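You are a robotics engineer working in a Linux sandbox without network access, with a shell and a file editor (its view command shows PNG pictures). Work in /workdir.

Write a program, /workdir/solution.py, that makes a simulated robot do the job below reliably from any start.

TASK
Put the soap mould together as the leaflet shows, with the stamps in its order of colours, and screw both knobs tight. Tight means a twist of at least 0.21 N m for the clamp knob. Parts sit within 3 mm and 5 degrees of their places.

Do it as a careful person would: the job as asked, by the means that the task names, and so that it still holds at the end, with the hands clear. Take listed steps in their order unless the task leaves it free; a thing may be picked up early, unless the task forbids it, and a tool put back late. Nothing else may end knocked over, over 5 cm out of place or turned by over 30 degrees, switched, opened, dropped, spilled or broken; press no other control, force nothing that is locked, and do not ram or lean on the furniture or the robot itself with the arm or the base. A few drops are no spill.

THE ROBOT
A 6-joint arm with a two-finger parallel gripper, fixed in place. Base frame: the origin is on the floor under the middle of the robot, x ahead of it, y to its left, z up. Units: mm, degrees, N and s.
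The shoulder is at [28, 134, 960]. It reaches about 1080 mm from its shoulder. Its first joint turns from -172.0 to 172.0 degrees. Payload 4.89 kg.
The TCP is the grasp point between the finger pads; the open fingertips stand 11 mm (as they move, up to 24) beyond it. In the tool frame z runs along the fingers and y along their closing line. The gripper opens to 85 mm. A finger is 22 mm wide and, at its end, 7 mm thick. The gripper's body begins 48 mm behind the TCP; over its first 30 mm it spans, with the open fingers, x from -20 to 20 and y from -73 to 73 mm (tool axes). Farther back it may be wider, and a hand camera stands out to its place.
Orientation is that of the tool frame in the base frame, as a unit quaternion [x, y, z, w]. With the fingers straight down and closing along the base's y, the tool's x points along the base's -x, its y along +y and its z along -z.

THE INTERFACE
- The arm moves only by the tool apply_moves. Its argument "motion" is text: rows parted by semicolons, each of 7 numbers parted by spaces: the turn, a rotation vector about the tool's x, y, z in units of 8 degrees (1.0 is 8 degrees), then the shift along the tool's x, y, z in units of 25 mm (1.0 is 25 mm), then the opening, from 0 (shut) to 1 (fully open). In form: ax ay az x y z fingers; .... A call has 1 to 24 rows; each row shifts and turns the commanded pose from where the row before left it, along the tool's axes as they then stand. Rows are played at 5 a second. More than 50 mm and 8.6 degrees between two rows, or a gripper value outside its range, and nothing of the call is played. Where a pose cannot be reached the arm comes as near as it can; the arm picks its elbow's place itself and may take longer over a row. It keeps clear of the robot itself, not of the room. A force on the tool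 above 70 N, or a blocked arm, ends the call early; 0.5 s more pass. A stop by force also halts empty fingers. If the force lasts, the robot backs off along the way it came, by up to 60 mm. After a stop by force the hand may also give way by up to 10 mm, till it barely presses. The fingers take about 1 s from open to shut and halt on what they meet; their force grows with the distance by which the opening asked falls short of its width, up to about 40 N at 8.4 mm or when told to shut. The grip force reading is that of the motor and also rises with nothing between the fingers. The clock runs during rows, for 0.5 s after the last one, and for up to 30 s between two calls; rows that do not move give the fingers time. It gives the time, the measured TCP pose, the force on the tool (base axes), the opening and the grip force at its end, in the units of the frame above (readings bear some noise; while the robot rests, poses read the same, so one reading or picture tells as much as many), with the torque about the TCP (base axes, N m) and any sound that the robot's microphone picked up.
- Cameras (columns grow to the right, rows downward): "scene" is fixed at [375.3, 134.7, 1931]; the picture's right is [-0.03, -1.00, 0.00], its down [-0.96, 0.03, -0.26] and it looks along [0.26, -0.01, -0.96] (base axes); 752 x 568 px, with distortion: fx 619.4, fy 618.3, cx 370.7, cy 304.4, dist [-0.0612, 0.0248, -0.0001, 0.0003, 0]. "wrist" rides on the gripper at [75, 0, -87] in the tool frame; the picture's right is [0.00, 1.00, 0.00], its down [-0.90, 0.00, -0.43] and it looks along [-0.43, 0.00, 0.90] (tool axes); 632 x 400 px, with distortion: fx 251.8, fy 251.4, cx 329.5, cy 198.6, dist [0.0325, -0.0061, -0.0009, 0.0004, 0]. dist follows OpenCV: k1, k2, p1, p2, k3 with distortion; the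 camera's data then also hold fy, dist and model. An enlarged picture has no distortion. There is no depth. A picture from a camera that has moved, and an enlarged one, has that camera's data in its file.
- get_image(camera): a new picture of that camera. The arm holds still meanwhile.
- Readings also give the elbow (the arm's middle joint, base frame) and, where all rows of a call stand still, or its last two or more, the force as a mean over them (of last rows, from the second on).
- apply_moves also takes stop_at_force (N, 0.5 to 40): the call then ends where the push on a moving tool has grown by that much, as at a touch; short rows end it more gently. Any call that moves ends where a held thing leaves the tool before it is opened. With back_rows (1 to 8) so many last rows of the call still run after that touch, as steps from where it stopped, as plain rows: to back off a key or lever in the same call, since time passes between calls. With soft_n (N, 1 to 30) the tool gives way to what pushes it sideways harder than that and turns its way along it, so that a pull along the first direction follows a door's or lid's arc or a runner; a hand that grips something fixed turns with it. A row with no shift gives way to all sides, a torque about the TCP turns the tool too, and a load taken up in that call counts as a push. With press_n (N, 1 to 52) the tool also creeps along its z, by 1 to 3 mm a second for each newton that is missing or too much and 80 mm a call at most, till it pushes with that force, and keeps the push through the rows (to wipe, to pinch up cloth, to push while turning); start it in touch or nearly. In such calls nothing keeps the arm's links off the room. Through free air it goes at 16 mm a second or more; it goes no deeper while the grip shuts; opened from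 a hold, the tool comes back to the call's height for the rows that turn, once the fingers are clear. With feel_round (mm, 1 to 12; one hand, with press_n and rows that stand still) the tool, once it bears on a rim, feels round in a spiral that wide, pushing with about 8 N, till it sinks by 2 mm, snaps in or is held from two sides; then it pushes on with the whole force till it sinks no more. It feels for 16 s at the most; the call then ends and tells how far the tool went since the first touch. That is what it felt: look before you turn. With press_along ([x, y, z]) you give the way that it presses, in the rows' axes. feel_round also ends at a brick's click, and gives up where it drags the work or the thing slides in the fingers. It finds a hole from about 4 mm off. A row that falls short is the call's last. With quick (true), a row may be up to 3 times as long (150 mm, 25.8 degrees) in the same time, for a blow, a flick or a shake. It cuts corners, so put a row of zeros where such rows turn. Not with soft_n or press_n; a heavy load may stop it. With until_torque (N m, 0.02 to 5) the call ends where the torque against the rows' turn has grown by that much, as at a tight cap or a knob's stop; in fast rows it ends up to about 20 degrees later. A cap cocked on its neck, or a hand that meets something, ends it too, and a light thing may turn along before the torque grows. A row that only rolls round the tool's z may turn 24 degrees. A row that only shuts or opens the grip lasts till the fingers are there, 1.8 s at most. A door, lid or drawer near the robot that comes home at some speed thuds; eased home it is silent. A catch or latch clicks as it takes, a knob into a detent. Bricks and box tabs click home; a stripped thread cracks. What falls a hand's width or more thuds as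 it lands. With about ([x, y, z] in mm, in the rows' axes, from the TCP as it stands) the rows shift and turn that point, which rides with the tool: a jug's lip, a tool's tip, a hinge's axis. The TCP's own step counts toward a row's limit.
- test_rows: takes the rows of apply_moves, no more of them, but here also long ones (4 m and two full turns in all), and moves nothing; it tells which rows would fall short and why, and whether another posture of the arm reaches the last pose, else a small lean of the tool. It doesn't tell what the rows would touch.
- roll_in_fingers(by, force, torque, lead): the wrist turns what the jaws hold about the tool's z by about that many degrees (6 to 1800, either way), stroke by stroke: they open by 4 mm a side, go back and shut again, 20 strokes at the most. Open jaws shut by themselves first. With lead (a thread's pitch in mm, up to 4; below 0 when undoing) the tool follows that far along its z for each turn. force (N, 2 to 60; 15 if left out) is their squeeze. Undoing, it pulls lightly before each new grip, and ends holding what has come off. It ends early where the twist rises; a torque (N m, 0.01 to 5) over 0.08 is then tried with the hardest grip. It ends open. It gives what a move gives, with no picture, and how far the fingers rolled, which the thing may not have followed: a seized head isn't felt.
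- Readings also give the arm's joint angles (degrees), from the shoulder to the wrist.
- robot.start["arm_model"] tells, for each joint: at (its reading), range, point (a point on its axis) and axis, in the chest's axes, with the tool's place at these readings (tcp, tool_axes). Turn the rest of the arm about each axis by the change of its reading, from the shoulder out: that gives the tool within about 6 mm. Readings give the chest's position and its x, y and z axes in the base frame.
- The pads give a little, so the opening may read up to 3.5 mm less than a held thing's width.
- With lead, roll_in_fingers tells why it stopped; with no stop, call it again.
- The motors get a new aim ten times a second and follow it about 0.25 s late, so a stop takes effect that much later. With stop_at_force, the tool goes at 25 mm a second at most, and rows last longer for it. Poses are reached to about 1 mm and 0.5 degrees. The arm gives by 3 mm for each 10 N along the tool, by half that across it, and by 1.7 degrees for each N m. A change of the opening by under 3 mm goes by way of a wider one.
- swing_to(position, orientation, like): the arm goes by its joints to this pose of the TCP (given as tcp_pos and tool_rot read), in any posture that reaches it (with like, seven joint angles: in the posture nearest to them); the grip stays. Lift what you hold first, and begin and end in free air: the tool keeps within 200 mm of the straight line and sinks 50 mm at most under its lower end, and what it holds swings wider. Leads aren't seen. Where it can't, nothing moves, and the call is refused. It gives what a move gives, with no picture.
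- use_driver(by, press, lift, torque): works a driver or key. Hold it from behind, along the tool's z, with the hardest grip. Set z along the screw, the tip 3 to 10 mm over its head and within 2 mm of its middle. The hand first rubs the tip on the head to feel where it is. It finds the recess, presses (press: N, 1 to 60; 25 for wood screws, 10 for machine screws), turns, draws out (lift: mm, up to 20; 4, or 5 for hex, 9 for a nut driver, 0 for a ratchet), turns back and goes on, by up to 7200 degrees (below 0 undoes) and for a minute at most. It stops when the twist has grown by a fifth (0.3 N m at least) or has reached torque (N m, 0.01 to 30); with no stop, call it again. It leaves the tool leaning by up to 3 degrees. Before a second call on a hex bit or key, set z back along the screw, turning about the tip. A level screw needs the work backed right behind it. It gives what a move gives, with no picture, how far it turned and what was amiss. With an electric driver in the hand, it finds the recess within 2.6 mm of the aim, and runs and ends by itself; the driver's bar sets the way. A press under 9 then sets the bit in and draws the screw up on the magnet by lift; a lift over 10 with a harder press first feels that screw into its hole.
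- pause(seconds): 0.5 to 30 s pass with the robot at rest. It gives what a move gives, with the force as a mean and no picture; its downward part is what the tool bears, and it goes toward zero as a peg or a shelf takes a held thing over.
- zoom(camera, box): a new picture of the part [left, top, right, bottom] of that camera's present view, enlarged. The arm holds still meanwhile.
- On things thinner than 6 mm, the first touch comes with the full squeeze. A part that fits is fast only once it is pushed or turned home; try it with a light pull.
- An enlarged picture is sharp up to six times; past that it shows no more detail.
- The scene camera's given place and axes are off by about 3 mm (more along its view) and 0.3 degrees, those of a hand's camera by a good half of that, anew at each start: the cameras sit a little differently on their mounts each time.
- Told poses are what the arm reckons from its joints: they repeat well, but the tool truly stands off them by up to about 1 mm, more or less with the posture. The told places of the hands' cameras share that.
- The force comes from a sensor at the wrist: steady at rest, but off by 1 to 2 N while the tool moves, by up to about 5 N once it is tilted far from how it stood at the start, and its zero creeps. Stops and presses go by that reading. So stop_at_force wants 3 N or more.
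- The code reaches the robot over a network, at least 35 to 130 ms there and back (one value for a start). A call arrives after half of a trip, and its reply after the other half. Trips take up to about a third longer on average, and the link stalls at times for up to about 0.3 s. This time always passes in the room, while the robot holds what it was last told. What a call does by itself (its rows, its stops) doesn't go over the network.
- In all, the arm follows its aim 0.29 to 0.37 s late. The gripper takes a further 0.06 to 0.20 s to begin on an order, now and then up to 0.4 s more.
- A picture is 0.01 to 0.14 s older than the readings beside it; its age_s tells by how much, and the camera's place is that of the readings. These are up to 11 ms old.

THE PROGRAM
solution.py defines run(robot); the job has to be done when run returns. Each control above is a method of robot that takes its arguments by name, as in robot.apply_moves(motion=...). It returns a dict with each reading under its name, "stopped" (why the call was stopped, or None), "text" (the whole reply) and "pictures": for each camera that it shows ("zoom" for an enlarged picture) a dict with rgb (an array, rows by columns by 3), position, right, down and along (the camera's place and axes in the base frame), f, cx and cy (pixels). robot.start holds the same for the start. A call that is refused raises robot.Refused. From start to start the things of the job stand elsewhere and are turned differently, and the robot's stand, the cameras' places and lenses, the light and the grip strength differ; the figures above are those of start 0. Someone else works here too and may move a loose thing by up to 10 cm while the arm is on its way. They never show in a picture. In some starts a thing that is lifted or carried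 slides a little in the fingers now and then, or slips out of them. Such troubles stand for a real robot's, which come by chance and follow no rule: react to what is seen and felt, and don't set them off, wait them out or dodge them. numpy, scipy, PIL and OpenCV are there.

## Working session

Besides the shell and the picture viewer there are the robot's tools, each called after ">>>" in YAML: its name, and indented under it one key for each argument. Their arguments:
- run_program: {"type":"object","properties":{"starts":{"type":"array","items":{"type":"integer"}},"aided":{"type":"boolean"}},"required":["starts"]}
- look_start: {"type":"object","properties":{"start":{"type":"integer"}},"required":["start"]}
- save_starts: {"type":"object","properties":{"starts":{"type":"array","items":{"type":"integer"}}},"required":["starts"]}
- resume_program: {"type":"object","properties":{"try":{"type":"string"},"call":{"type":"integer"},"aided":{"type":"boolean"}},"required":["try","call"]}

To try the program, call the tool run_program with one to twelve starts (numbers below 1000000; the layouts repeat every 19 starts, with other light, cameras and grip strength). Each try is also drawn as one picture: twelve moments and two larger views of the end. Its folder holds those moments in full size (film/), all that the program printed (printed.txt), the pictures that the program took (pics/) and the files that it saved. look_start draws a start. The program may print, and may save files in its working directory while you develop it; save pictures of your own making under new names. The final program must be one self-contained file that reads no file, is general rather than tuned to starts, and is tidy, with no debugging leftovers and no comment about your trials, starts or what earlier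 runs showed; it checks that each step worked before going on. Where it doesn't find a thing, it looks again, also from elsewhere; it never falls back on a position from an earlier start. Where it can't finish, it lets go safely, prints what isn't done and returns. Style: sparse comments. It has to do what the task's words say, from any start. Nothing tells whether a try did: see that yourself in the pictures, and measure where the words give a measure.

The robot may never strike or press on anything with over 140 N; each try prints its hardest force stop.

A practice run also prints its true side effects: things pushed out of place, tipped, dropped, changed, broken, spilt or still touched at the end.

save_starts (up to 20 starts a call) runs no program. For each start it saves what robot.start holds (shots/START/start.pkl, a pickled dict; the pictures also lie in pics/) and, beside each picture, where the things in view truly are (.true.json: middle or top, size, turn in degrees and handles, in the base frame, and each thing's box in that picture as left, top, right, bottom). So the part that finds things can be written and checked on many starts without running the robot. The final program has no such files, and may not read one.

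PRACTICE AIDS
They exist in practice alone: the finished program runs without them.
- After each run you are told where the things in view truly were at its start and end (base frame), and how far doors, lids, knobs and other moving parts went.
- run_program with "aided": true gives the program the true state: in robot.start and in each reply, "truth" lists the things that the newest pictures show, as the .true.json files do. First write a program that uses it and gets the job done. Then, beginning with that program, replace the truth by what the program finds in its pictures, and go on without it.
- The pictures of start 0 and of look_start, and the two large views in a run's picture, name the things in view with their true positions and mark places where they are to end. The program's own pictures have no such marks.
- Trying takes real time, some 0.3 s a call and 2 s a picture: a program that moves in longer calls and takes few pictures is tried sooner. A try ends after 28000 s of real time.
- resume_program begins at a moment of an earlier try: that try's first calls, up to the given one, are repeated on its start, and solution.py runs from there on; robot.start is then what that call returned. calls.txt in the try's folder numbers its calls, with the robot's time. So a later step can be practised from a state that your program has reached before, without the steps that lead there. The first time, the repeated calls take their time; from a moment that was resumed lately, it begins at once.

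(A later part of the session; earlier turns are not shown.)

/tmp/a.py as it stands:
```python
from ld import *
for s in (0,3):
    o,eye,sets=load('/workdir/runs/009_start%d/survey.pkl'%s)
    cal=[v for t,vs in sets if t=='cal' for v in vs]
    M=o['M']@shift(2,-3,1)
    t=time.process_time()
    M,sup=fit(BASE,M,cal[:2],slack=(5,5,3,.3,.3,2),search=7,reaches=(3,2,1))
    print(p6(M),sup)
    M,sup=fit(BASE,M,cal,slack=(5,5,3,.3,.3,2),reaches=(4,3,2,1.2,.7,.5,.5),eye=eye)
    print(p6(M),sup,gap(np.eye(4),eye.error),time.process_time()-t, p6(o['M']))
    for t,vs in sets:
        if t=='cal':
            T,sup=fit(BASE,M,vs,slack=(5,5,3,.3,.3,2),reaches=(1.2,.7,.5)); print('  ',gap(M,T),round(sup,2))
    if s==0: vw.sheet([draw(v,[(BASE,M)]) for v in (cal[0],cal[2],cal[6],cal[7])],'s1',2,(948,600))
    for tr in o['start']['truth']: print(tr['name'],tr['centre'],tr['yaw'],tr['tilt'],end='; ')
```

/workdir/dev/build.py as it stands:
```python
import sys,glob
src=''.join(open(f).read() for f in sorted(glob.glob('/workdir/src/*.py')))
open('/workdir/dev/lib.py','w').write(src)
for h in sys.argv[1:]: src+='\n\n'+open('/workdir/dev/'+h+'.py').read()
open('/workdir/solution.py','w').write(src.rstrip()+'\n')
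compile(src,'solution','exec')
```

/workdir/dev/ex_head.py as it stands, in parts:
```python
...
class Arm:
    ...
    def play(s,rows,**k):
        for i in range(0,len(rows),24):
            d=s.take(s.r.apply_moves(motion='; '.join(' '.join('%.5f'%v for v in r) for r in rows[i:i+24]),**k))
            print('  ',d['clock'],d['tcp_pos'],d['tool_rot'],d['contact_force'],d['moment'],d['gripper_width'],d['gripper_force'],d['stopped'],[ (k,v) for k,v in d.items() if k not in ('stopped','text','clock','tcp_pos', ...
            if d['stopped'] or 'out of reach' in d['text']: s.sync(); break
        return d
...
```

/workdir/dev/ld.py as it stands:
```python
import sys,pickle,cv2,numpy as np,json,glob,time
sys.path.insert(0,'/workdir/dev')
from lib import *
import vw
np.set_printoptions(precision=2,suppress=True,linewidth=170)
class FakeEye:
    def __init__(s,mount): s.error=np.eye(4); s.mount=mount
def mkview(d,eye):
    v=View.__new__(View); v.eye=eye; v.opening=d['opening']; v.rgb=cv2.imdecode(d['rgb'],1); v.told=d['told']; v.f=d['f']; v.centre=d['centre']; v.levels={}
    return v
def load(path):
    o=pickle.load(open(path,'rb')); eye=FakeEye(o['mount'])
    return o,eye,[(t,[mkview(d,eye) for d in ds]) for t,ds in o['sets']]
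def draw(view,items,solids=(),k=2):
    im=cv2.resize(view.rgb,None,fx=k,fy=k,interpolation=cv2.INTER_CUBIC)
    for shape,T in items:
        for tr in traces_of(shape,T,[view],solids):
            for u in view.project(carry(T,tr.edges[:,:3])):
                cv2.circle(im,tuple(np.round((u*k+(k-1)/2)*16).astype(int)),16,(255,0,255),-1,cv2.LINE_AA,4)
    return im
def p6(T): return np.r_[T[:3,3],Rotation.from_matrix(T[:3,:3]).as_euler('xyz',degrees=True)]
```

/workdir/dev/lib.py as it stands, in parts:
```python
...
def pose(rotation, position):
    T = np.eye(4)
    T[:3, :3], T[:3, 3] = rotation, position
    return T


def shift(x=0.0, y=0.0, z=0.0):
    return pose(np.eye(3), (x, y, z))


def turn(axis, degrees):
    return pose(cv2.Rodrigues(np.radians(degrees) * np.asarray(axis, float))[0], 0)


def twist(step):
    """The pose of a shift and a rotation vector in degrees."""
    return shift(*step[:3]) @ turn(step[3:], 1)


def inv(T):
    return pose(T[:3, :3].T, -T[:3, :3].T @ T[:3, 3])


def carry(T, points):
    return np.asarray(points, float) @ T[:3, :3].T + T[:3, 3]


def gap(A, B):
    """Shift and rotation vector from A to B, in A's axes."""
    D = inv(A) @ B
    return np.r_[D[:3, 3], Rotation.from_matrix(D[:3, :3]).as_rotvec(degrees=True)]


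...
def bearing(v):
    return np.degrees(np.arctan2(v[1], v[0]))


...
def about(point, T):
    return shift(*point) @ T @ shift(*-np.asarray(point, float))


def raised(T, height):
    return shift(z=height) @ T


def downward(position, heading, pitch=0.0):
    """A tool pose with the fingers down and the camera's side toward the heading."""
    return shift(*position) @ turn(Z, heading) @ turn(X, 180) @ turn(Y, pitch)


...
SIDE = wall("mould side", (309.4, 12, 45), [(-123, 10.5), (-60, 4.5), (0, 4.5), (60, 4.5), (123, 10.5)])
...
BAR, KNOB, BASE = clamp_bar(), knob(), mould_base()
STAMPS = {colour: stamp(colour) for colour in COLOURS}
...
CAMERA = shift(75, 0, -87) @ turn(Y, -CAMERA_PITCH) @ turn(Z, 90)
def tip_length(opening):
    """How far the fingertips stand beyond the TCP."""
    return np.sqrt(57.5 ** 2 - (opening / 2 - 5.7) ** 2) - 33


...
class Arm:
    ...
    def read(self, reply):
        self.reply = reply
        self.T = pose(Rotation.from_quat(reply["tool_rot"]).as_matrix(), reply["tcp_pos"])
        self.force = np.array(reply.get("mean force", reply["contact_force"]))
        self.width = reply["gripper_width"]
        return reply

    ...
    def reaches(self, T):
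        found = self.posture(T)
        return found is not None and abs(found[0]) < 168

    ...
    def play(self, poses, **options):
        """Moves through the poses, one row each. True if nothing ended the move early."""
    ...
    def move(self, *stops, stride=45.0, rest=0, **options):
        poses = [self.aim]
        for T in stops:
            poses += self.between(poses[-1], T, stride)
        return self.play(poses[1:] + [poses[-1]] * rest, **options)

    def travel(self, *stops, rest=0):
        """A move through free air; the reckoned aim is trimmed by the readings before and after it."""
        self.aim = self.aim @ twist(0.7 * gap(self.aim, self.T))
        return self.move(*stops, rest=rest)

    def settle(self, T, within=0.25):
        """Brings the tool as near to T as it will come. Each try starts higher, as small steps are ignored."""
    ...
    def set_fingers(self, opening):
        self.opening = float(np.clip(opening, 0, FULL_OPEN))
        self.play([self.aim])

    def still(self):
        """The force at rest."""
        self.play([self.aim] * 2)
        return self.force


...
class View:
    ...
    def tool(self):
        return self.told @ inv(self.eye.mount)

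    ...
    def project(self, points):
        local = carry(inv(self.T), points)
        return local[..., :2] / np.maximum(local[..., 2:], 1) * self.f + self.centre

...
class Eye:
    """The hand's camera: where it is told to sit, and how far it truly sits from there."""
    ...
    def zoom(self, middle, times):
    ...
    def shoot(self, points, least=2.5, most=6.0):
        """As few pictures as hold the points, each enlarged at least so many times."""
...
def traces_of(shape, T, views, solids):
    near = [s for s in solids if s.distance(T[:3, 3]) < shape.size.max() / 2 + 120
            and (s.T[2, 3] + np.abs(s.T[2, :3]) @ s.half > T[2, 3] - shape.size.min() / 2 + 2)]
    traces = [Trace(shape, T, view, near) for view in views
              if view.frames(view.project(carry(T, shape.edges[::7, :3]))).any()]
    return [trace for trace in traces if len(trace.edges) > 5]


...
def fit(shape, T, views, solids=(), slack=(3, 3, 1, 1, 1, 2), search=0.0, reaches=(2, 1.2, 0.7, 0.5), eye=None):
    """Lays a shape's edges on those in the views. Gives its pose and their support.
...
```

View /workdir/v/s1.png

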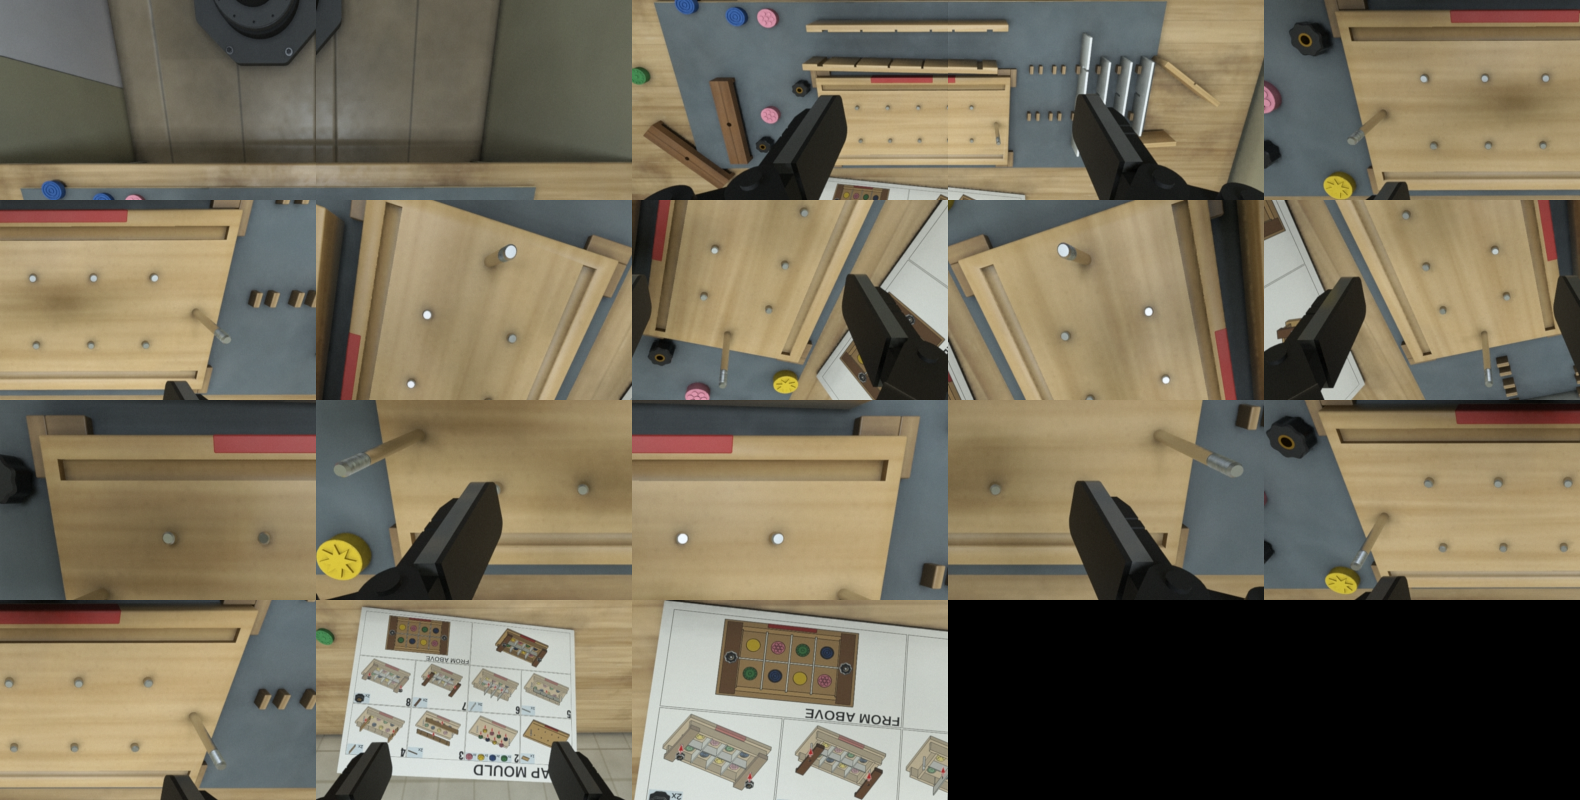

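```bash
cd /workdir; cat > py <<'E'
#!/bin/bash
PYTHONPATH=$PYTHONPATH:/workdir/dev OMP_NUM_THREADS=1 OPENBLAS_NUM_THREADS=1 exec python "$@"
E
chmod +x py; ./py /tmp/a.py
```

```text
[815.65 123.52 763.43  -0.23   0.09   0.14] 0.9146285304840436
[815.02 125.98 765.23   0.05   0.12   0.01] 0.9147403014763502 [ 1.37  0.02 -1.83 -0.02  0.19  0.17] 0.425243237 [815. 125. 767.   0.   0.   0.]
   [-0.03  0.01 -0.11 -0.06 -0.05  0.04] 0.91
   [-0.   -0.07  0.1  -0.06 -0.04 -0.03] 0.91
   [ 0.06  0.02  0.16 -0.04  0.05 -0.04] 0.92
   [-0.02  0.13  0.24  0.07  0.02  0.01] 0.94
   [ 0.25 -0.22 -0.58  0.    0.07  0.02] 0.91
mould side [689.0, 108.0, 771.0] 89.0 0; mould end [726.0, 628.0, 765.0] 55.0 4; clamp bar [815.0, -225.0, 759.0] -90.0 0; mould side [615.0, 125.0, 771.0] -90.0 0; mould end [853.0, 543.0, 769.0] 94.0 0; clamp bar [900.0, -338.0, 751.0] 134.0 1; long divider [755.0, 427.0, 769.0] 0.0 0; short divider [755.0, 466.0, 769.0] 0.0 0; short divider [755.0, 505.0, 769.0] 0.0 0; short divider [755.0, 544.0, 769.0] 0.0 0; flower stamp [801.0, -147.0, 755.0] 61.0 0; star stamp [651.0, -426.0, 746.0] -119.0 0; ring stamp [579.0, -259.0, 755.0] -43.0 0; pearl stamp [1020.0, -183.0, 746.0] -11.0 0; ring stamp [601.0, -173.0, 755.0] 128.0 0; pearl stamp [720.0, -399.0, 746.0] -21.0 0; [762.83 172.64 768.52  -0.11   0.19   0.17] 0.9197191022225091
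[764.64 173.38 766.4   -0.05   0.25   0.03] 0.9195383044308402 [ 0.52  0.68  2.68 -0.03  0.03  0.13] 0.34241905100000025 [765. 175. 767.   0.   0.   0.]
   [ 0.11  0.03  0.06  0.02 -0.08  0.04] 0.92
   [-0.02 -0.06 -0.17 -0.01  0.   -0.03] 0.93
   [ 0.01  0.02 -0.17  0.03 -0.06 -0.02] 0.92
   [-0.03  0.    0.34  0.06  0.01  0.01] 0.95
   [ 0.34  0.16 -0.69 -0.01  0.01  0.03] 0.9
mould side [617.0, 175.0, 771.0] -90.0 0; mould end [705.0, 390.0, 769.0] 0.0 0; clamp bar [902.0, -168.0, 755.0] -77.0 3; mould side [565.0, 175.0, 771.0] -90.0 0; mould end [717.0, 655.0, 745.0] 176.0 90; clamp bar [765.0, -241.0, 759.0] -90.0 0; long divider [705.0, 477.0, 769.0] 0.0 0; short divider [705.0, 516.0, 769.0] 0.0 0; short divider [705.0, 555.0, 769.0] 0.0 0; short divider [705.0, 594.0, 769.0] 0.0 0; flower stamp [771.0, -364.0, 746.0] -113.0 0; star stamp [593.0, -240.0, 755.0] -166.0 0; ring stamp [637.0, -354.0, 746.0] -149.0 0; pearl stamp [543.0, -109.0, 755.0] -8.0 0; ring stamp [507.0, 24.0, 746.0] -21.0 0; pearl stamp [516.0, 167.0, 752.0] -90.0 22; 
```

View /workdir/v/s1.png

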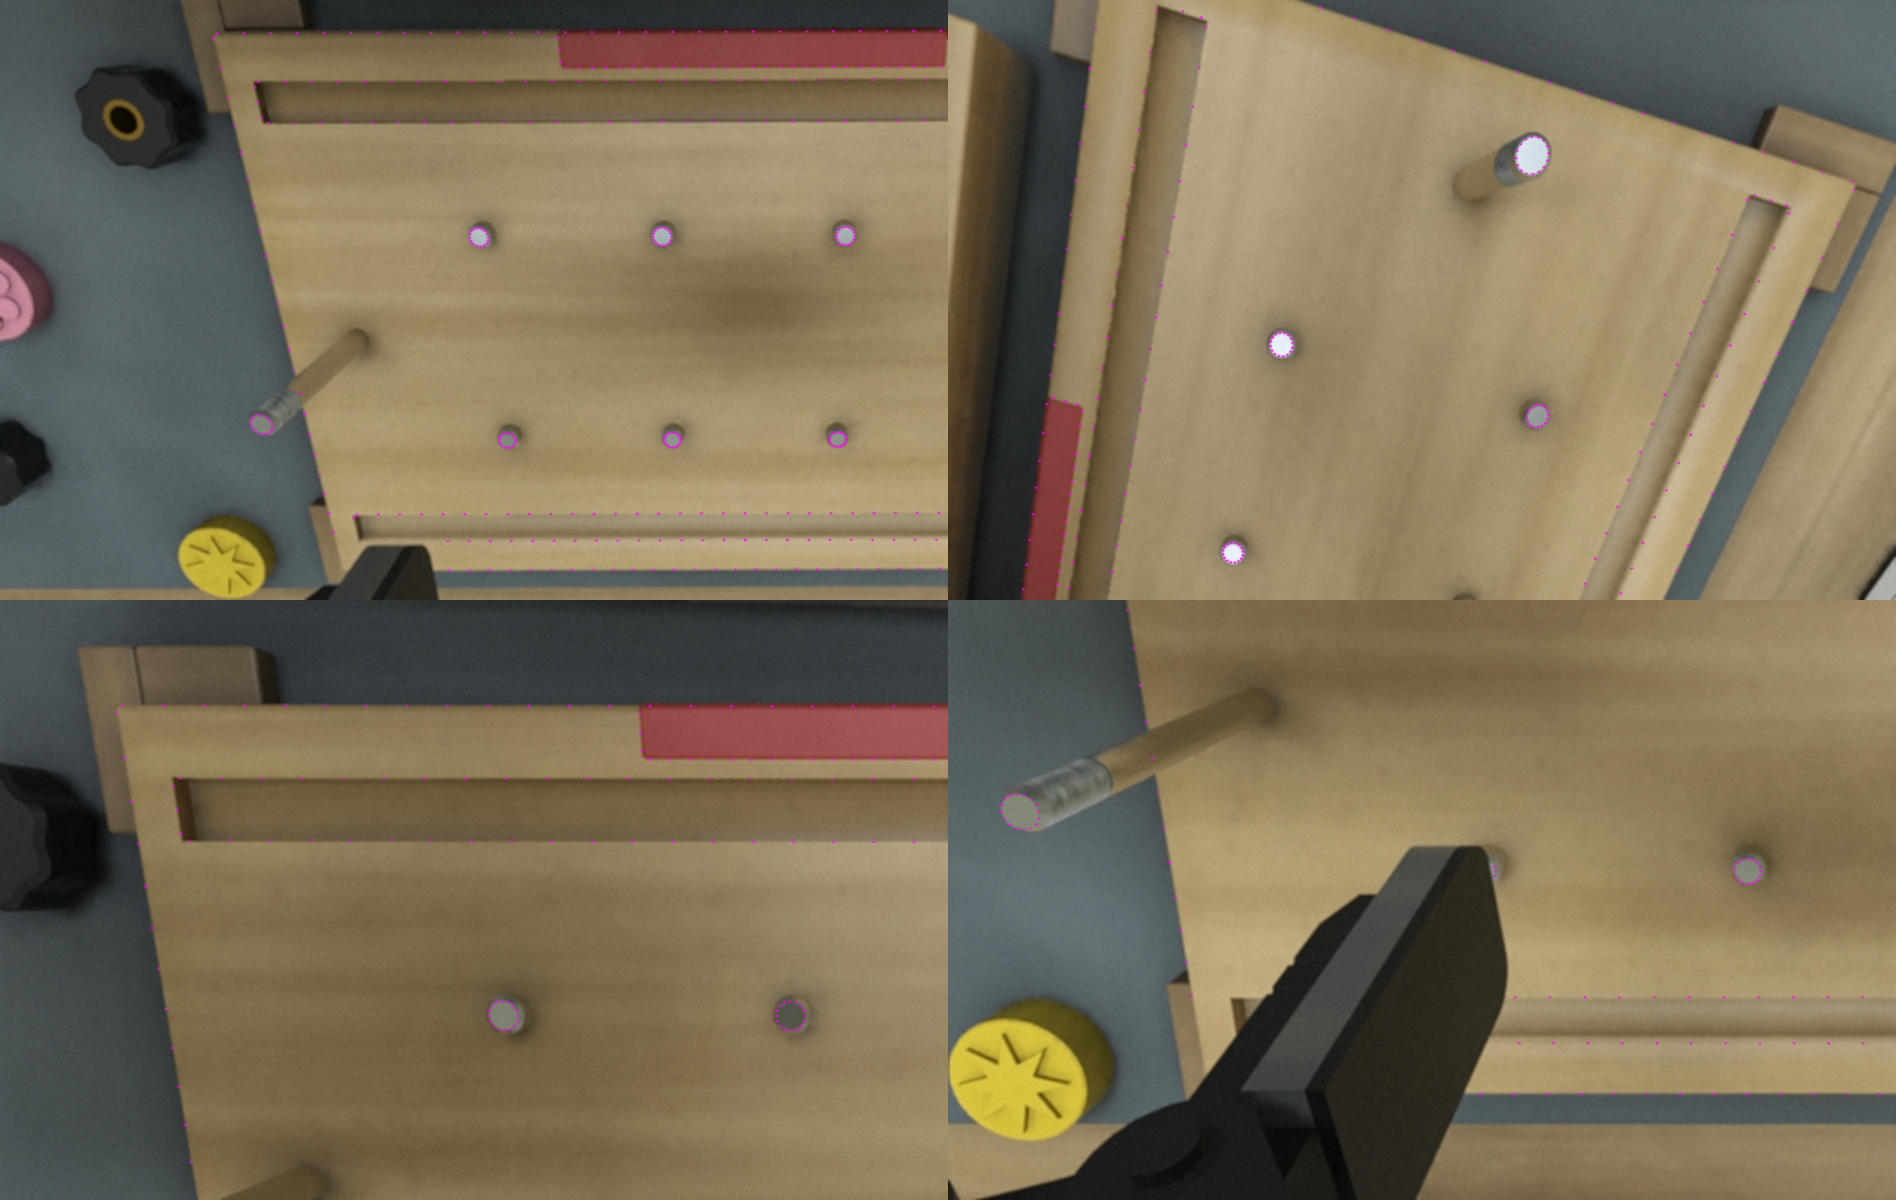

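```bash
cd /workdir; cat > dev/exh.py <<'E'
import pickle,os
np.set_printoptions(precision=2,suppress=True,linewidth=170)
def p6(T): return np.r_[T[:3,3],Rotation.from_matrix(T[:3,:3]).as_euler('xyz',degrees=True)]
def cam_at(p,heading,pitch):
    T=downward((0,0,0),heading,pitch); return shift(*(np.array(p)-carry(T,CAMERA[:3,3])))@T
class X_:
    def __init__(s,robot,name=None):
        s.robot=robot; s.arm=Arm(robot); s.eye=Eye.__new__(Eye); s.eye.robot=robot; s.eye.arm=s.arm; s.n=0; s.d={}
        if name:
            d=pickle.load(open('/workdir/dev/st_%s.pkl'%name,'rb')); s.d=d
            s.eye.lens,s.eye.size,s.eye.error,s.eye.mount,s.eye.mounts=d['eye']; s.M=d['M']; s.truth=d['truth']; s.arm.origin=d['origin']; s.arm.opening=d['opening']; s.arm.aim=d['aim']
        else:
            s.eye=Eye(robot,s.arm); s.truth=robot.start['truth']; s.cal()
    def save(s,name):
        e=s.eye; s.d.update(eye=(e.lens,e.size,e.error,e.mount,e.mounts),M=s.M,truth=s.truth,origin=s.arm.origin,opening=s.arm.opening,aim=s.arm.aim)
        pickle.dump(s.d,open('/workdir/dev/st_%s.pkl'%name,'wb'))
    def cal(s):
        arm,eye=s.arm,s.eye
        ld=[t for t in s.truth if t['name']=='long divider'][0]['centre']; M=shift(ld[0]+60,ld[1]-302,767)
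        pts=carry(M,BASE.edges[:,:3]); vs=[]
        for x,y,z,h,p in ((-110,0,290,180,0),(-40,110,250,105,0),(-40,-110,250,255,0),(-60,0,230,180,12),(-190,0,260,180,-12)):
            arm.travel(cam_at(carry(M,(x,y,z)),h,p),rest=1); vs+=eye.shoot(pts,2.2)
        M,sup=fit(BASE,M,vs[:2],slack=(5,5,3,.3,.3,2),search=7,reaches=(3,2,1))
        s.M,sup=fit(BASE,M,vs,slack=(5,5,3,.3,.3,2),reaches=(4,3,2,1.2,.7,.5,.5),eye=eye); print('M',p6(s.M),sup)
    def tp(s,name,i=0):
        t=[t for t in s.truth if t['name']==name][i]; return shift(*t['centre'])@shift(z=s.M[2,3]-767)@turn(Z,t['yaw'])
    def rep(s,tag=''):
        r=s.arm.reply; print(tag,'tcp',carry(inv(s.M),s.arm.T[:3,3]),'lag',gap(s.arm.T,s.arm.aim),'F',s.arm.force,'Mo',r['moment'],'w',r['gripper_width'],r['gripper_force'],r['stopped'],[k for k in r if k.startswith('sound') or k.startswith('hear')] and r['text'])
    def pic(s,views,items,name):
        ims=[]
        for view in views:
            k=2; im=cv2.resize(view.rgb,None,fx=k,fy=k,interpolation=cv2.INTER_CUBIC)
            for shape,T in items:
                for tr in traces_of(shape,T,[view],()):
                    for u in view.project(carry(T,tr.edges[:,:3])): cv2.circle(im,tuple(np.round((u*k+(k-1)/2)*16).astype(int)),20,(255,0,255),-1,cv2.LINE_AA,4)
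            ims.append(cv2.resize(im,(790,500),interpolation=cv2.INTER_AREA))
        while len(ims)%2: ims.append(ims[0]*0)
        cv2.imwrite('/workdir/v/'+name+'.png',np.vstack([np.hstack(ims[i:i+2]) for i in range(0,len(ims),2)])[:,:,::-1])
    def look(s,shape,T,heading=180,slack=(4,4,2,2,2,3)):
        vs=[]
        for dx,p in ((-30,12),(-110,-8)):
            c=T[:3,3]+turn(Z,heading-180)[:3,:3]@(dx,0,215)
            s.arm.travel(cam_at(c,heading,p),rest=1); vs+=s.eye.shoot(carry(T,shape.edges[:,:3]),2.0)
        T2,sup=fit(shape,T,vs,slack=slack,search=4); print('look',shape.name,gap(T,T2),round(sup,2)); s.vs=vs
        return T2
    def grab(s,G,opening):
        arm=s.arm; arm.opening=opening; arm.travel(pose(G[:3,:3],[*G[:2,3],s.M[2,3]+130])); arm.settle(raised(G,25))
        arm.move(G,stop_at_force=8,rest=1); s.rep('down'); arm.set_fingers(0); arm.still(); s.rep('shut')
    def inhand(s,shape,H,slack=(2,1,2,1.5,2,1.5)):
        T=s.arm.T@H; vs=s.eye.shoot(carry(T,shape.edges[:,:3]),2.0); tool=vs[0].tool
        T2,sup=fit(shape,tool@H,vs,slack=slack,search=2); print('inhand',gap(tool@H,T2),round(sup,2)); s.vs=vs
        return inv(tool)@T2
E
cat > dev/e1.py <<'E'
def run(robot):
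    x=X_(robot); arm=x.arm; M=x.M; x.save('cal')
    sh=STAMPS['pink']; T=x.look(sh,x.tp('flower stamp')); v1=x.vs
    G=downward(T[:3,3]+(0,0,-6+2.5+tip_length(34)),180); x.grab(G,48); H=inv(arm.T)@T
    arm.travel(raised(G,120),rest=1); H=x.inhand(sh,H); x.pic(v1+x.vs,[(sh,T),(sh,arm.T@H)],'e1')
    print(p6(H))
    goal=M@shift(37,90,6); G=downward((0,0,0),180); G=shift(*(goal[:3,3]-(G@H)[:3,3]))@G
    arm.travel(raised(G,110)); arm.settle(raised(G,12)); x.rep('above')
    for h in (8,6,4,2,0,-1.5,-3):
        arm.move(raised(G,h),rest=2,stop_at_force=15); x.rep(h)
    print(arm.reply['text'])
    arm.set_fingers(44); arm.travel(raised(G,110))
    sh=SIDE; T=x.look(sh,x.tp('mould side',1)); v1=x.vs
    G=downward(T[:3,3]+(0,0,22.5),bearing(T[:3,0])); G=G if arm.reaches(G) else G@turn(Z,180); x.grab(G,30); H=inv(arm.T)@T
    arm.travel(raised(G,120),rest=1); H=x.inhand(sh,H); x.pic(v1+x.vs,[(sh,T),(sh,arm.T@H)],'e2'); x.d['H']=H
    G=M@shift(-78,0,17.5)@turn(Z,-90)@inv(H); print(p6(G))
    arm.travel(raised(G,110)); arm.settle(raised(G,12)); x.rep('above'); x.save('side')
    for h in (8,6,4,2,0,-1.5,-3):
        arm.move(raised(G,h),rest=2,stop_at_force=15); x.rep(h)
E
python dev/build.py exh e1
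```

```text
(no output)
```

>>> run_program:
  starts: [0]
  aided: true

```text
start 0: the program ran to its end; ended at 88 s after 73 calls; force stops 0; side effects: mould side1 is still touched; picture: runs/010_start0/film.png
truly, at the start (base frame, mm): mould side middle [689.0, 108.0, 771.0], turned 89.0 degrees; mould end middle [726.0, 628.0, 765.0], turned 55.0 degrees; clamp bar middle [815.0, -225.0, 759.0], turned -90.0 degrees; mould side middle [615.0, 125.0, 771.0], turned -90.0 degrees; mould end middle [853.0, 543.0, 769.0], turned 94.0 degrees; clamp bar middle [900.0, -338.0, 751.0], turned 134.0 degrees; long divider middle [755.0, 427.0, 769.0], turned 0.0 degrees; short divider middle [755.0, 466.0, 769.0], turned 0.0 degrees; short divider middle [755.0, 505.0, 769.0], turned 0.0 degrees; short divider middle [755.0, 544.0, 769.0], turned 0.0 degrees; flower stamp middle [801.0, -147.0, 755.0], turned 61.0 degrees; star stamp middle [651.0, -426.0, 746.0], turned -119.0 degrees; ring stamp middle [579.0, -259.0, 755.0], turned -43.0 degrees; pearl stamp middle [1020.0, -183.0, 746.0], turned -11.0 degrees; ring stamp middle [601.0, -173.0, 755.0], turned 128.0 degrees; pearl stamp middle [720.0, -399.0, 746.0], turned -21.0 degrees
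truly, at the end (base frame, mm): mould side middle [689.0, 108.0, 771.0], turned 89.0 degrees; mould end middle [726.0, 628.0, 765.0], turned 55.0 degrees; clamp bar middle [815.0, -225.0, 759.0], turned -90.0 degrees; mould side middle [738.0, 125.0, 789.0], turned -90.0 degrees; mould end middle [853.0, 543.0, 769.0], turned 94.0 degrees; clamp bar middle [900.0, -338.0, 751.0], turned 134.0 degrees; long divider middle [755.0, 427.0, 769.0], turned 0.0 degrees; short divider middle [755.0, 466.0, 769.0], turned 0.0 degrees; short divider middle [755.0, 505.0, 769.0], turned 0.0 degrees; short divider middle [755.0, 544.0, 769.0], turned 0.0 degrees; flower stamp middle [851.0, 215.0, 773.0], turned 61.0 degrees; star stamp middle [651.0, -426.0, 746.0], turned -119.0 degrees; ring stamp middle [579.0, -259.0, 755.0], turned -43.0 degrees; pearl stamp middle [1020.0, -183.0, 746.0], turned -11.0 degrees; ring stamp middle [601.0, -173.0, 755.0], turned 128.0 degrees; pearl stamp middle [720.0, -399.0, 746.0], turned -21.0 degrees
18 89.12 28.6 ] lag [ 0.21  0.15 -0.06 -0.34  0.11 -0.  ] F [ 2.94 -0.23  4.05] Mo [-0.08, -0.1, -0.01] w 33.9 39.8 None []
0 tcp [36.09 89.22 26.9 ] lag [ 0.11  0.05  0.24 -0.34  0.    0.  ] F [ 0.6  -0.37  1.25] Mo [0.06, 0.01, 0.0] w 33.9 40.0 None []
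-1.5 tcp [36.09 89.32 26.9 ] lag [ 0.11 -0.04  1.74 -0.34  0.    0.  ] F [-0.04 -0.26  3.16] Mo [0.01, 0.0, 0.0] w 33.9 39.6 None []
-3 tcp [36.19 89.32 26.9 ] lag [ 0.21 -0.03  3.24 -0.34  0.    0.  ] F [-1.21 -0.39  6.8 ] Mo [0.03, 0.01, 0.01] w 33.9 39.2 None []
clock: 51.9
tcp_pos: [851.0, 215.5, 791.5]
tool_rot: [0.0, 1.0, -0.003, 0.0]
contact_force: [-1.3, -0.4, 7.0]
mean force: [-1.21, -0.39, 6.8]
moment: [0.03, 0.01, 0.01]
gripper_width: 33.9
gripper_force: 39.2
joint angles: [5.9, 56.1, 0.0, 58.5, 114.7, 90.3, 5.9]
elbow: [410.0, 42.9, 1197.2]
joints allow a turn about the tool's z of: [170.0, -180.0]
chest position: [-0.3, 0.1, 959.9]
chest axes: [[1.0, 0.0, 0.0002], [0.0, 1.0, 0.0], [-0.0002, 0.0, 1.0]]
look mould side [-1.04 -0.06  1.3  -0.27  0.01  0.1 ] 0.97
down tcp [-199.89   -0.73   27.15] lag [-1.04  0.15 -0.1  -0.08 -0.24 -0.01] F [ 0.4 -0.2  0.7] Mo [0.03, 0.05, 0.0] w 29.7 0.1 None []
shut tcp [-199.89   -0.73   27.15] lag [-1.04  0.15 -0.1  -0.08 -0.24 -0.01] F [-0.06 -0.22  0.62] Mo [-0.01, 0.06, -0.02] w 12.0 39.7 None []
inhand [ 0.4  -0.57  0.03 -0.29  0.06  0.02] 0.95
[ 737.52  125.36  804.79 -179.51   -0.31  -89.93]
above tcp [-77.65  -0.66  52.49] lag [-0.06 -0.12  0.61 -0.08 -0.09 -0.07] F [ 0.3 -0.3 -1.1] Mo [0.06, 0.04, 0.01] w 12.0 40.1 None []
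8 tcp [-77.54  -0.66  48.29] lag [-0.06 -0.02  0.41 -0.08 -0.09 -0.07] F [ 0.33  0.17 -0.68] Mo [-0.02, 0.04, 0.01] w 12.0 39.7 None []
6 tcp [-77.54  -0.76  45.99] lag [-0.16 -0.02  0.11 -0.08 -0.09 -0.07] F [ 0.22  0.02 -0.65] Mo [-0.01, 0.02, 0.0] w 12.0 39.3 None []
4 tcp [-77.44  -0.76  45.49] lag [-0.17  0.1   1.6  -0.24 -0.09 -0.07] F [-0.34 -0.19  2.07] Mo [0.14, 0.0, -0.01] w 12.0 39.9 None []
2 tcp [-77.44  -0.76  45.49] lag [-0.18  0.12  3.6  -0.24 -0.09 -0.07] F [-1.29 -0.16  7.  ] Mo [0.03, 0.05, 0.01] w 12.0 39.8 None []
0 tcp [-77.44  -0.76  45.49] lag [-0.2   0.15  5.6  -0.24 -0.09 -0.07] F [-2.46 -0.24 11.2 ] Mo [0.04, 0.09, 0.02] w 12.0 40.6 None []
-1.5 tcp [-77.34  -0.76  45.49] lag [-0.21  0.27  7.1  -0.24 -0.09 -0.07] F [-3.05 -0.24 13.59] Mo [0.08, 0.1, 0.0] w 12.0 39.7 None []
-3 tcp [-77.34  -0.76  45.49] lag [-0.22  0.29  8.6  -0.24 -0.09 -0.07] F [-4.39 -0.24 17.69] Mo [0.03, 0.11, 0.0] w 12.0 39.5 None []
```

```bash
cd /workdir; head -12 runs/010_start0/printed.txt; tail -12 runs/010_start0/calls.txt | cut -c1-150
```

```text
M [814.91 126.11 764.7    0.     0.16   0.11] 0.9196132178244798
look pink stamp [ 0.88  0.4   0.92  0.16 -0.08  0.  ] 1.0
down tcp [ -14.44 -271.78    8.78] lag [-0.07 -0.34  0.   -0.11  0.    0.  ] F [-0.1  0.5  0.5] Mo [-0.06, -0.02, 0.0] w 48.4 0.0 None []
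shut tcp [ -14.44 -271.78    8.88] lag [-0.07 -0.34  0.1  -0.11  0.    0.  ] F [0.1  0.29 0.62] Mo [-0.02, -0.03, 0.01] w 33.9 39.2 None []
inhand [ 1.33 -0.29 -0.68 -0.29 -0.17 -0.  ] 1.0
[ -0.97   0.73  20.66 179.93   0.35 119.  ]
above tcp [35.85 89.43 38.9 ] lag [-0.09 -0.15  0.25 -0.34  0.    0.  ] F [ 0.2 -0.3 -0.1] Mo [0.04, 0.03, -0.01] w 33.9 40.0 None []
8 tcp [35.47 89.73 34.6 ] lag [-0.49 -0.45 -0.05 -0.34  0.    0.  ] F [-0.03  0.01  0.21] Mo [-0.01, -0.05, 0.01] w 33.9 39.9 None []
6 tcp [35.77 89.63 32.8 ] lag [-0.19 -0.35  0.15 -0.34  0.    0.  ] F [-0.02 -0.23  0.2 ] Mo [0.06, 0.0, 0.0] w 33.9 39.6 None []
4 tcp [36.37 89.42 31.9 ] lag [ 0.42 -0.14  1.24 -0.34  0.11  0.  ] F [ 0.93 -0.42  2.8 ] Mo [0.01, -0.08, 0.01] w 33.9 39.9 None []
2 tcp [36.18 89.12 28.6 ] lag [ 0.21  0.15 -0.06 -0.34  0.11 -0.  ] F [ 2.94 -0.23  4.05] Mo [-0.08, -0.1, -0.01] w 33.9 39.8 None []
0 tcp [36.09 89.22 26.9 ] lag [ 0.11  0.05  0.24 -0.34  0.    0.  ] F [ 0.6  -0.37  1.25] Mo [0.06, 0.01, 0.0] w 33.9 40.0 None []
62 74.4 s zoom
63 74.5 s zoom
64 76.1 s apply_moves
65 77.6 s apply_moves
66 79.1 s apply_moves
67 80.5 s apply_moves
68 81.8 s apply_moves
69 83.1 s apply_moves
70 84.5 s apply_moves
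71 85.8 s apply_moves
72 87.1 s apply_moves
73 88.5 s apply_moves
```

View /workdir/v/e1.png

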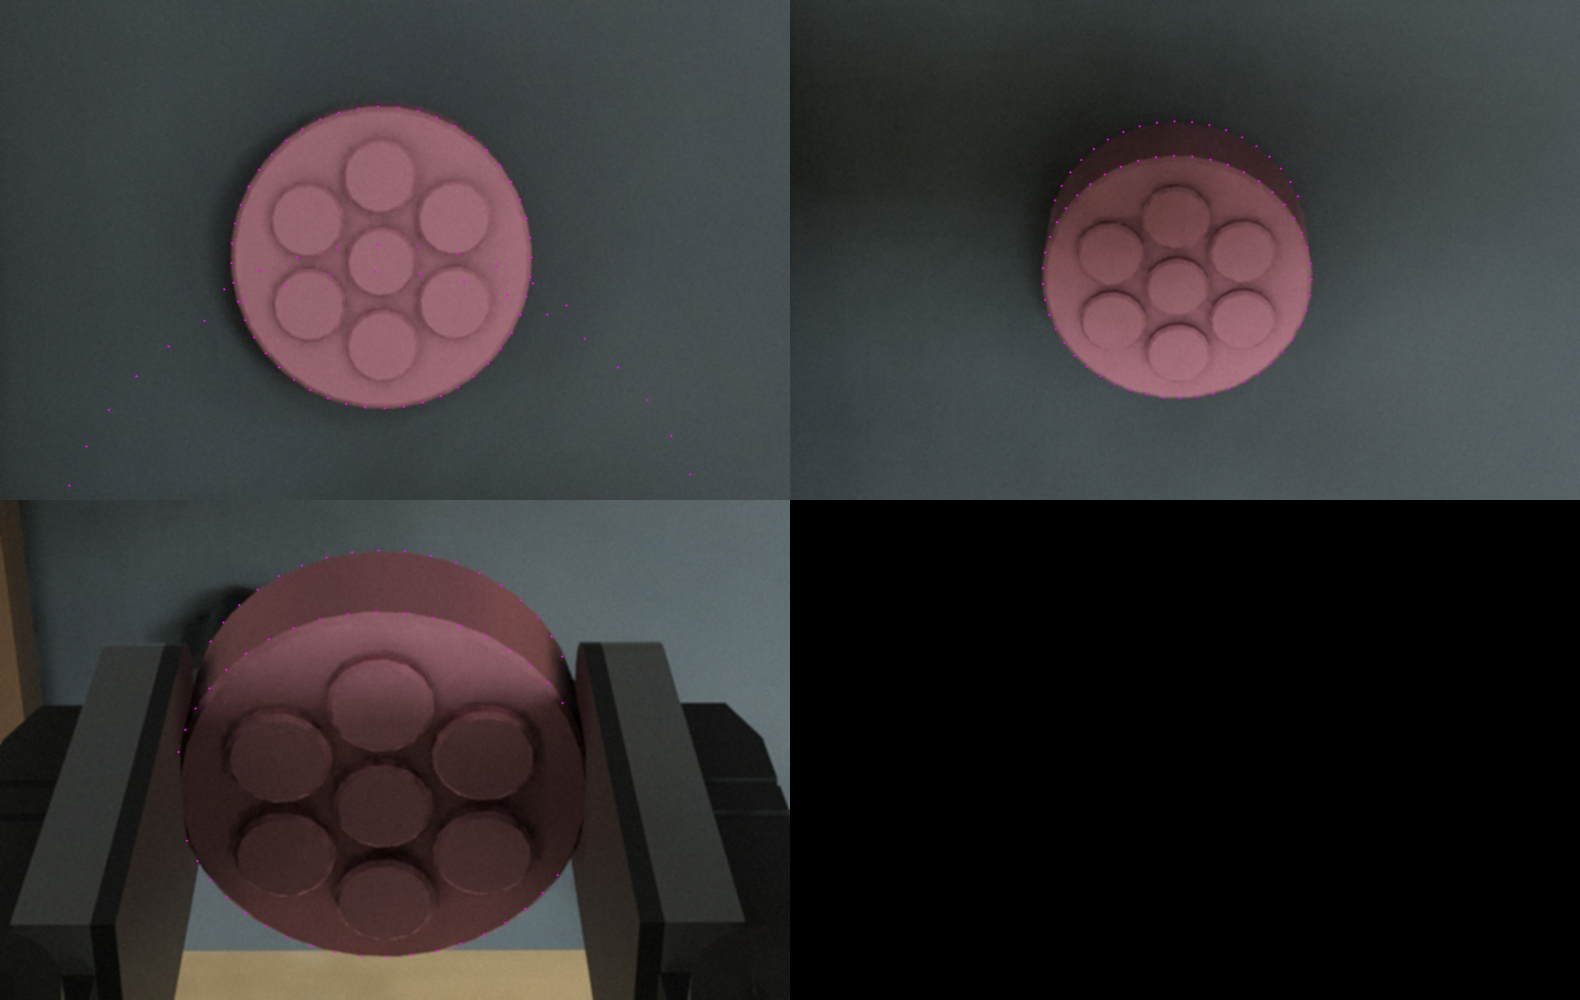

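View /workdir/v/e2.png

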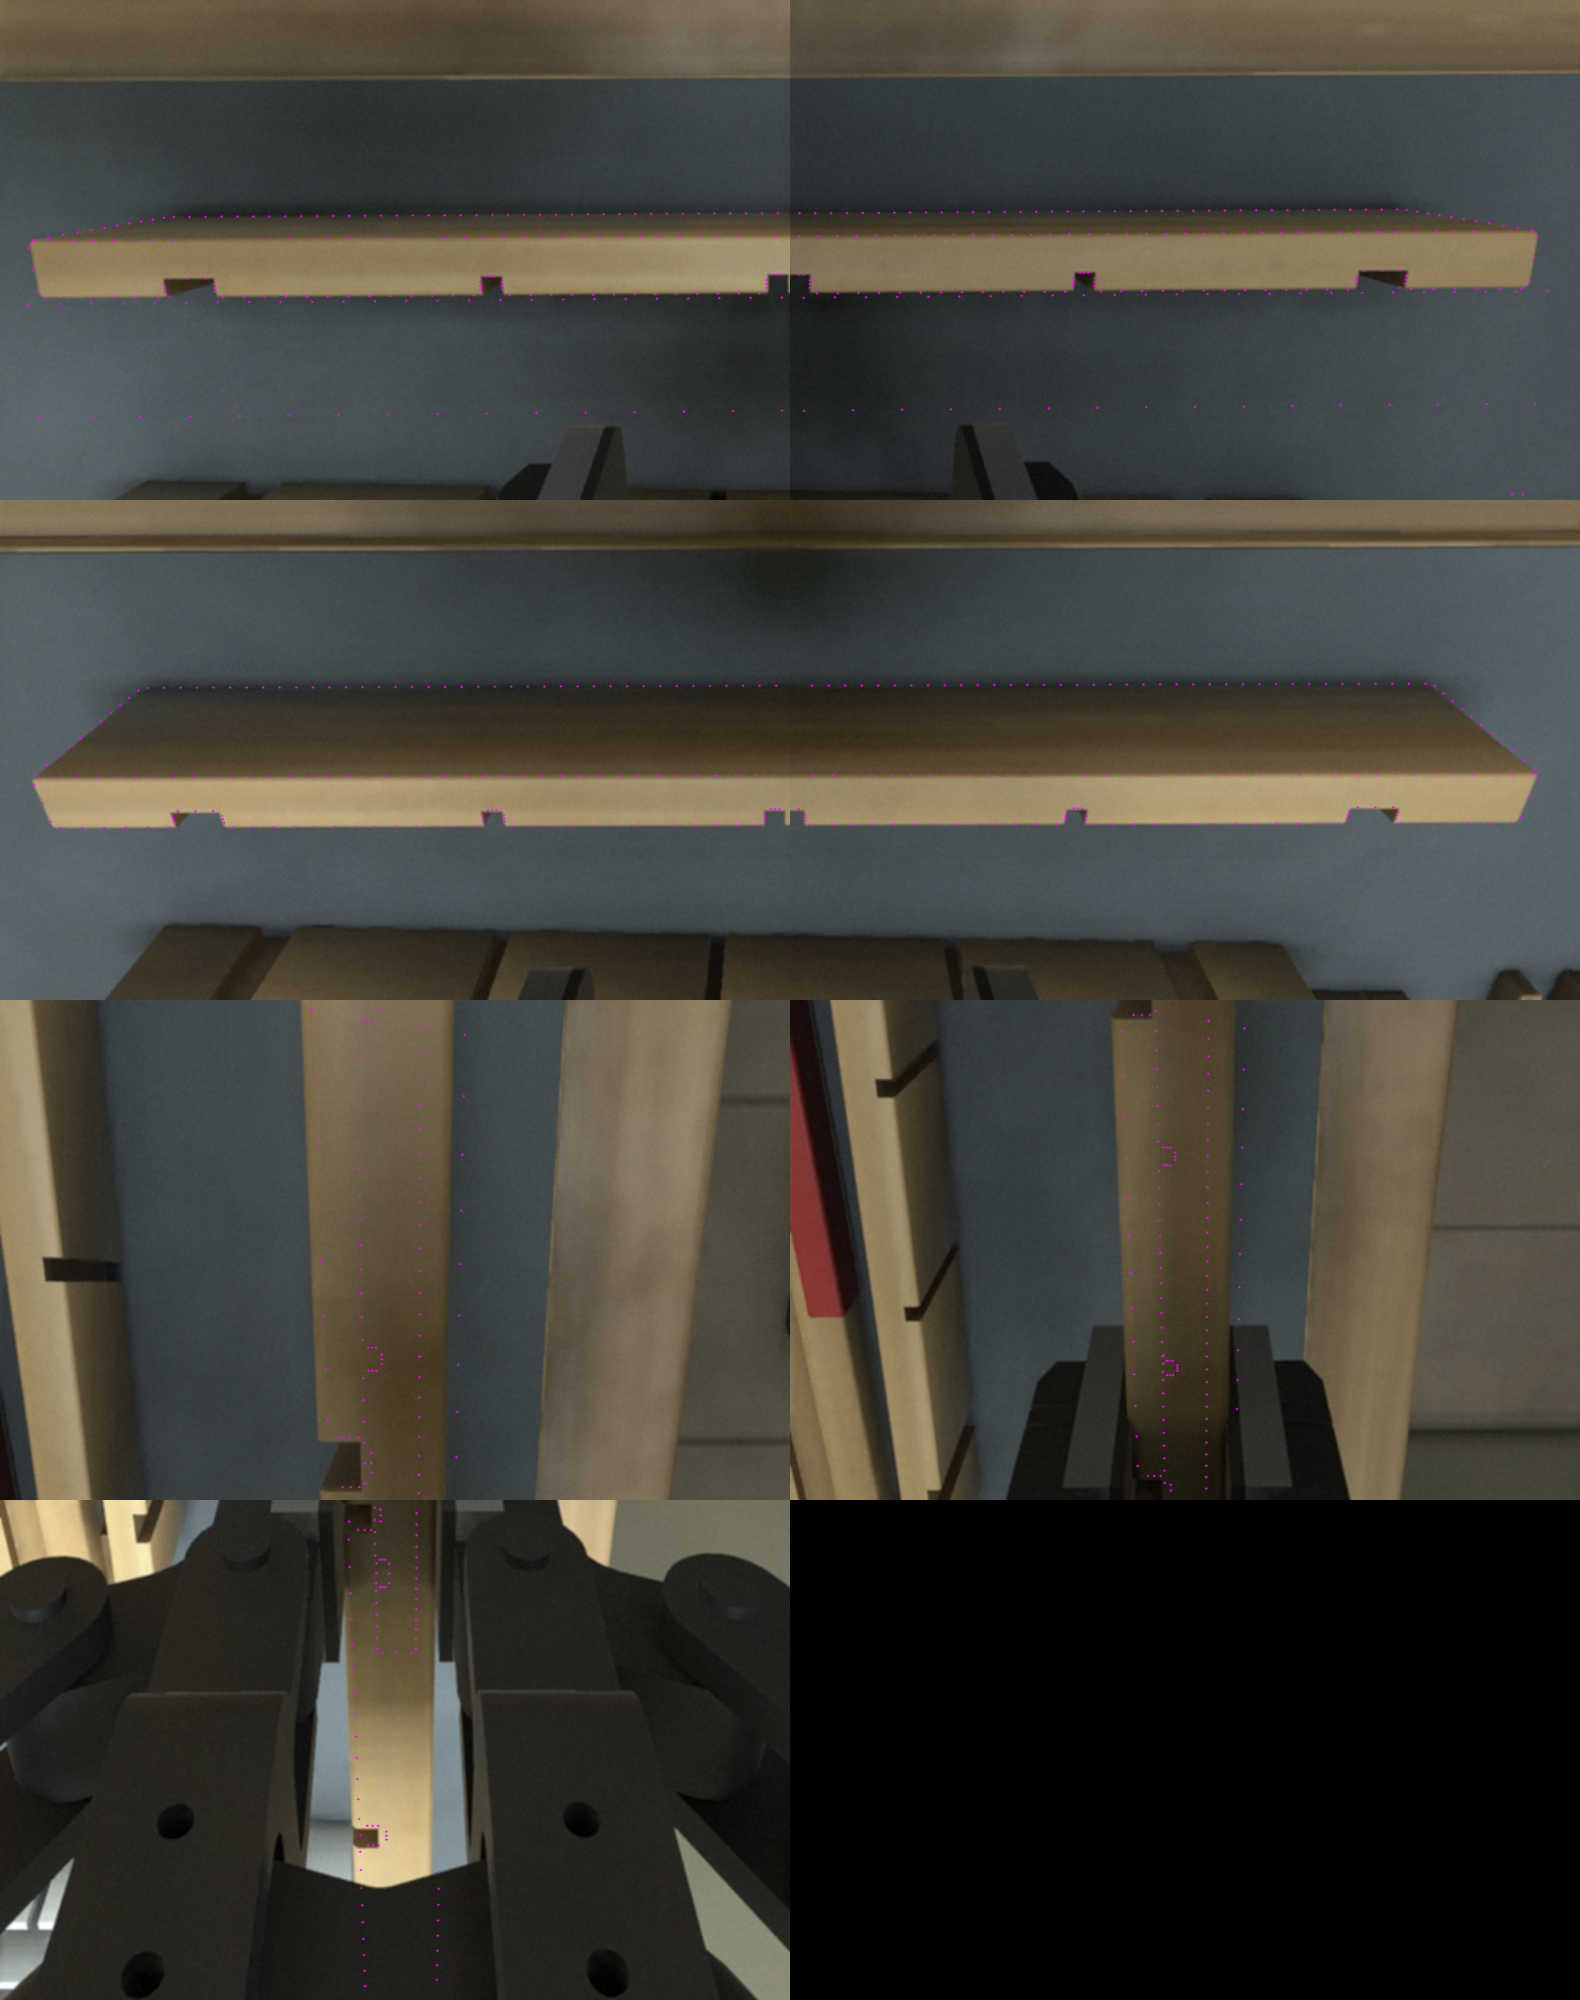

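```bash
cd /workdir; sed -n 55,66p runs/010_start0/calls.txt; cat > dev/e2.py <<'E'
import time
def tip_in(x,goal,H,size,mouth,roll=8,pitch=1.0,push=(2.5,2.5),press=3.0,rep=False):
    """goal: part pose when home; mouth: height of part above home when it meets the rim"""
    arm=x.arm; at=goal@shift(z=mouth); corner=np.array([size[0]/2,size[1]/2,-size[2]/2])
    def P(dx,dy,dz,r,p): return at@shift(dx,dy,dz)@about(corner,turn(Y,p)@turn(X,-r))@inv(H)
    a=1.8
    arm.travel(P(-a,-a,12,roll,pitch)); 
    seq=[(-a,-a,6,1,1),(-a,-a,1,1,1),(-a,-a,-1.5,1,1),(-a,-a,-2,1,1),(0,-a,-2,1,1),(1,-a,-2,1,1),(1,-a,-2,1,.5),(1,-a,-2.5,1,0),(1,-a,-3,1,0),(1,0,-3.5,1,0),(1,1.2,-3.5,1,0),(1,1.2,-3.5,1,0),(1,1.2,-3.5,.66,0),(1,1.2,-3.5,.33,0),(1,1.2,-3.5,0,0),(1,1,-4,-.1,0),(0,0,-5,0,0),(0,0,-7,0,0),(0,0,-7,0,0),(0,0,-7,0,0)]
    ps=[P(dx,dy,dz,r*roll,p*pitch) for dx,dy,dz,r,p in seq]
    if rep:
        for s,p in zip(seq,ps): arm.play([p,p,p]); print(s,gap(at,arm.T@H@shift(*corner))[:3]-corner,gap(at,arm.T@H)[3:],arm.force,arm.reply['moment'])
    else: arm.play(ps)
def run(robot):
    x=X_(robot,'side'); arm=x.arm; M=x.M; H=x.d['H']; rng=np.random.default_rng(0)
    r=robot.zoom(camera='wrist',box=[0,0,300,200]); print(r.keys(), r['text'][:300])
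    goal=M@shift(-78,0,17.5)@turn(Z,-90)
    tip_in(x,goal,H,SIDE.size,5,rep=True); print(gap(goal,arm.T@H)); 
    arm.move(raised(goal@inv(H),3)); arm.travel(raised(goal@inv(H),20))
    for k in range(5):
        e=rng.uniform(-1,1,6)*(1,1,.7,.3,.3,.3); g=goal@twist(e)
        for mode in ('tip','feel','wig'):
            t=time.time(); G=g@inv(H); c=arm.reply['clock']
            if mode=='tip': tip_in(x,g,H,SIDE.size,5)
            elif mode=='feel':
                arm.travel(raised(G,12)); arm.move(raised(G,5.5)); arm.play([arm.aim]*3,press_n=12,feel_round=2); tx=arm.reply['stopped']; arm.aim=arm.T
            else:
                arm.travel(raised(G,12)); ps=[raised(G,6),raised(G,3)]+[shift(r*np.cos(a),r*np.sin(a),2)@G for r,a in zip(np.linspace(.8,2.2,17),np.arange(17)*np.pi/3)]+[raised(G,-2)]*4
                arm.play(ps)
            print(mode,e,'->',gap(goal,arm.T@H),arm.force,round(time.time()-t,1),round(arm.reply['clock']-c,1),tx if mode=='feel' else '')
            arm.move(raised(arm.T,3),raised(arm.T,8)); arm.travel(raised(goal@inv(H),20))
    H2=x.inhand(SIDE,H)
E
python dev/build.py exh e2
```

```text
55 66.7 s apply_moves
56 68.2 s apply_moves
57 70.2 s apply_moves
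58 71.7 s apply_moves
59 72.8 s apply_moves
60 74.3 s apply_moves
61 74.4 s zoom
62 74.4 s zoom
63 74.5 s zoom
64 76.1 s apply_moves
65 77.6 s apply_moves
66 79.1 s apply_moves
```

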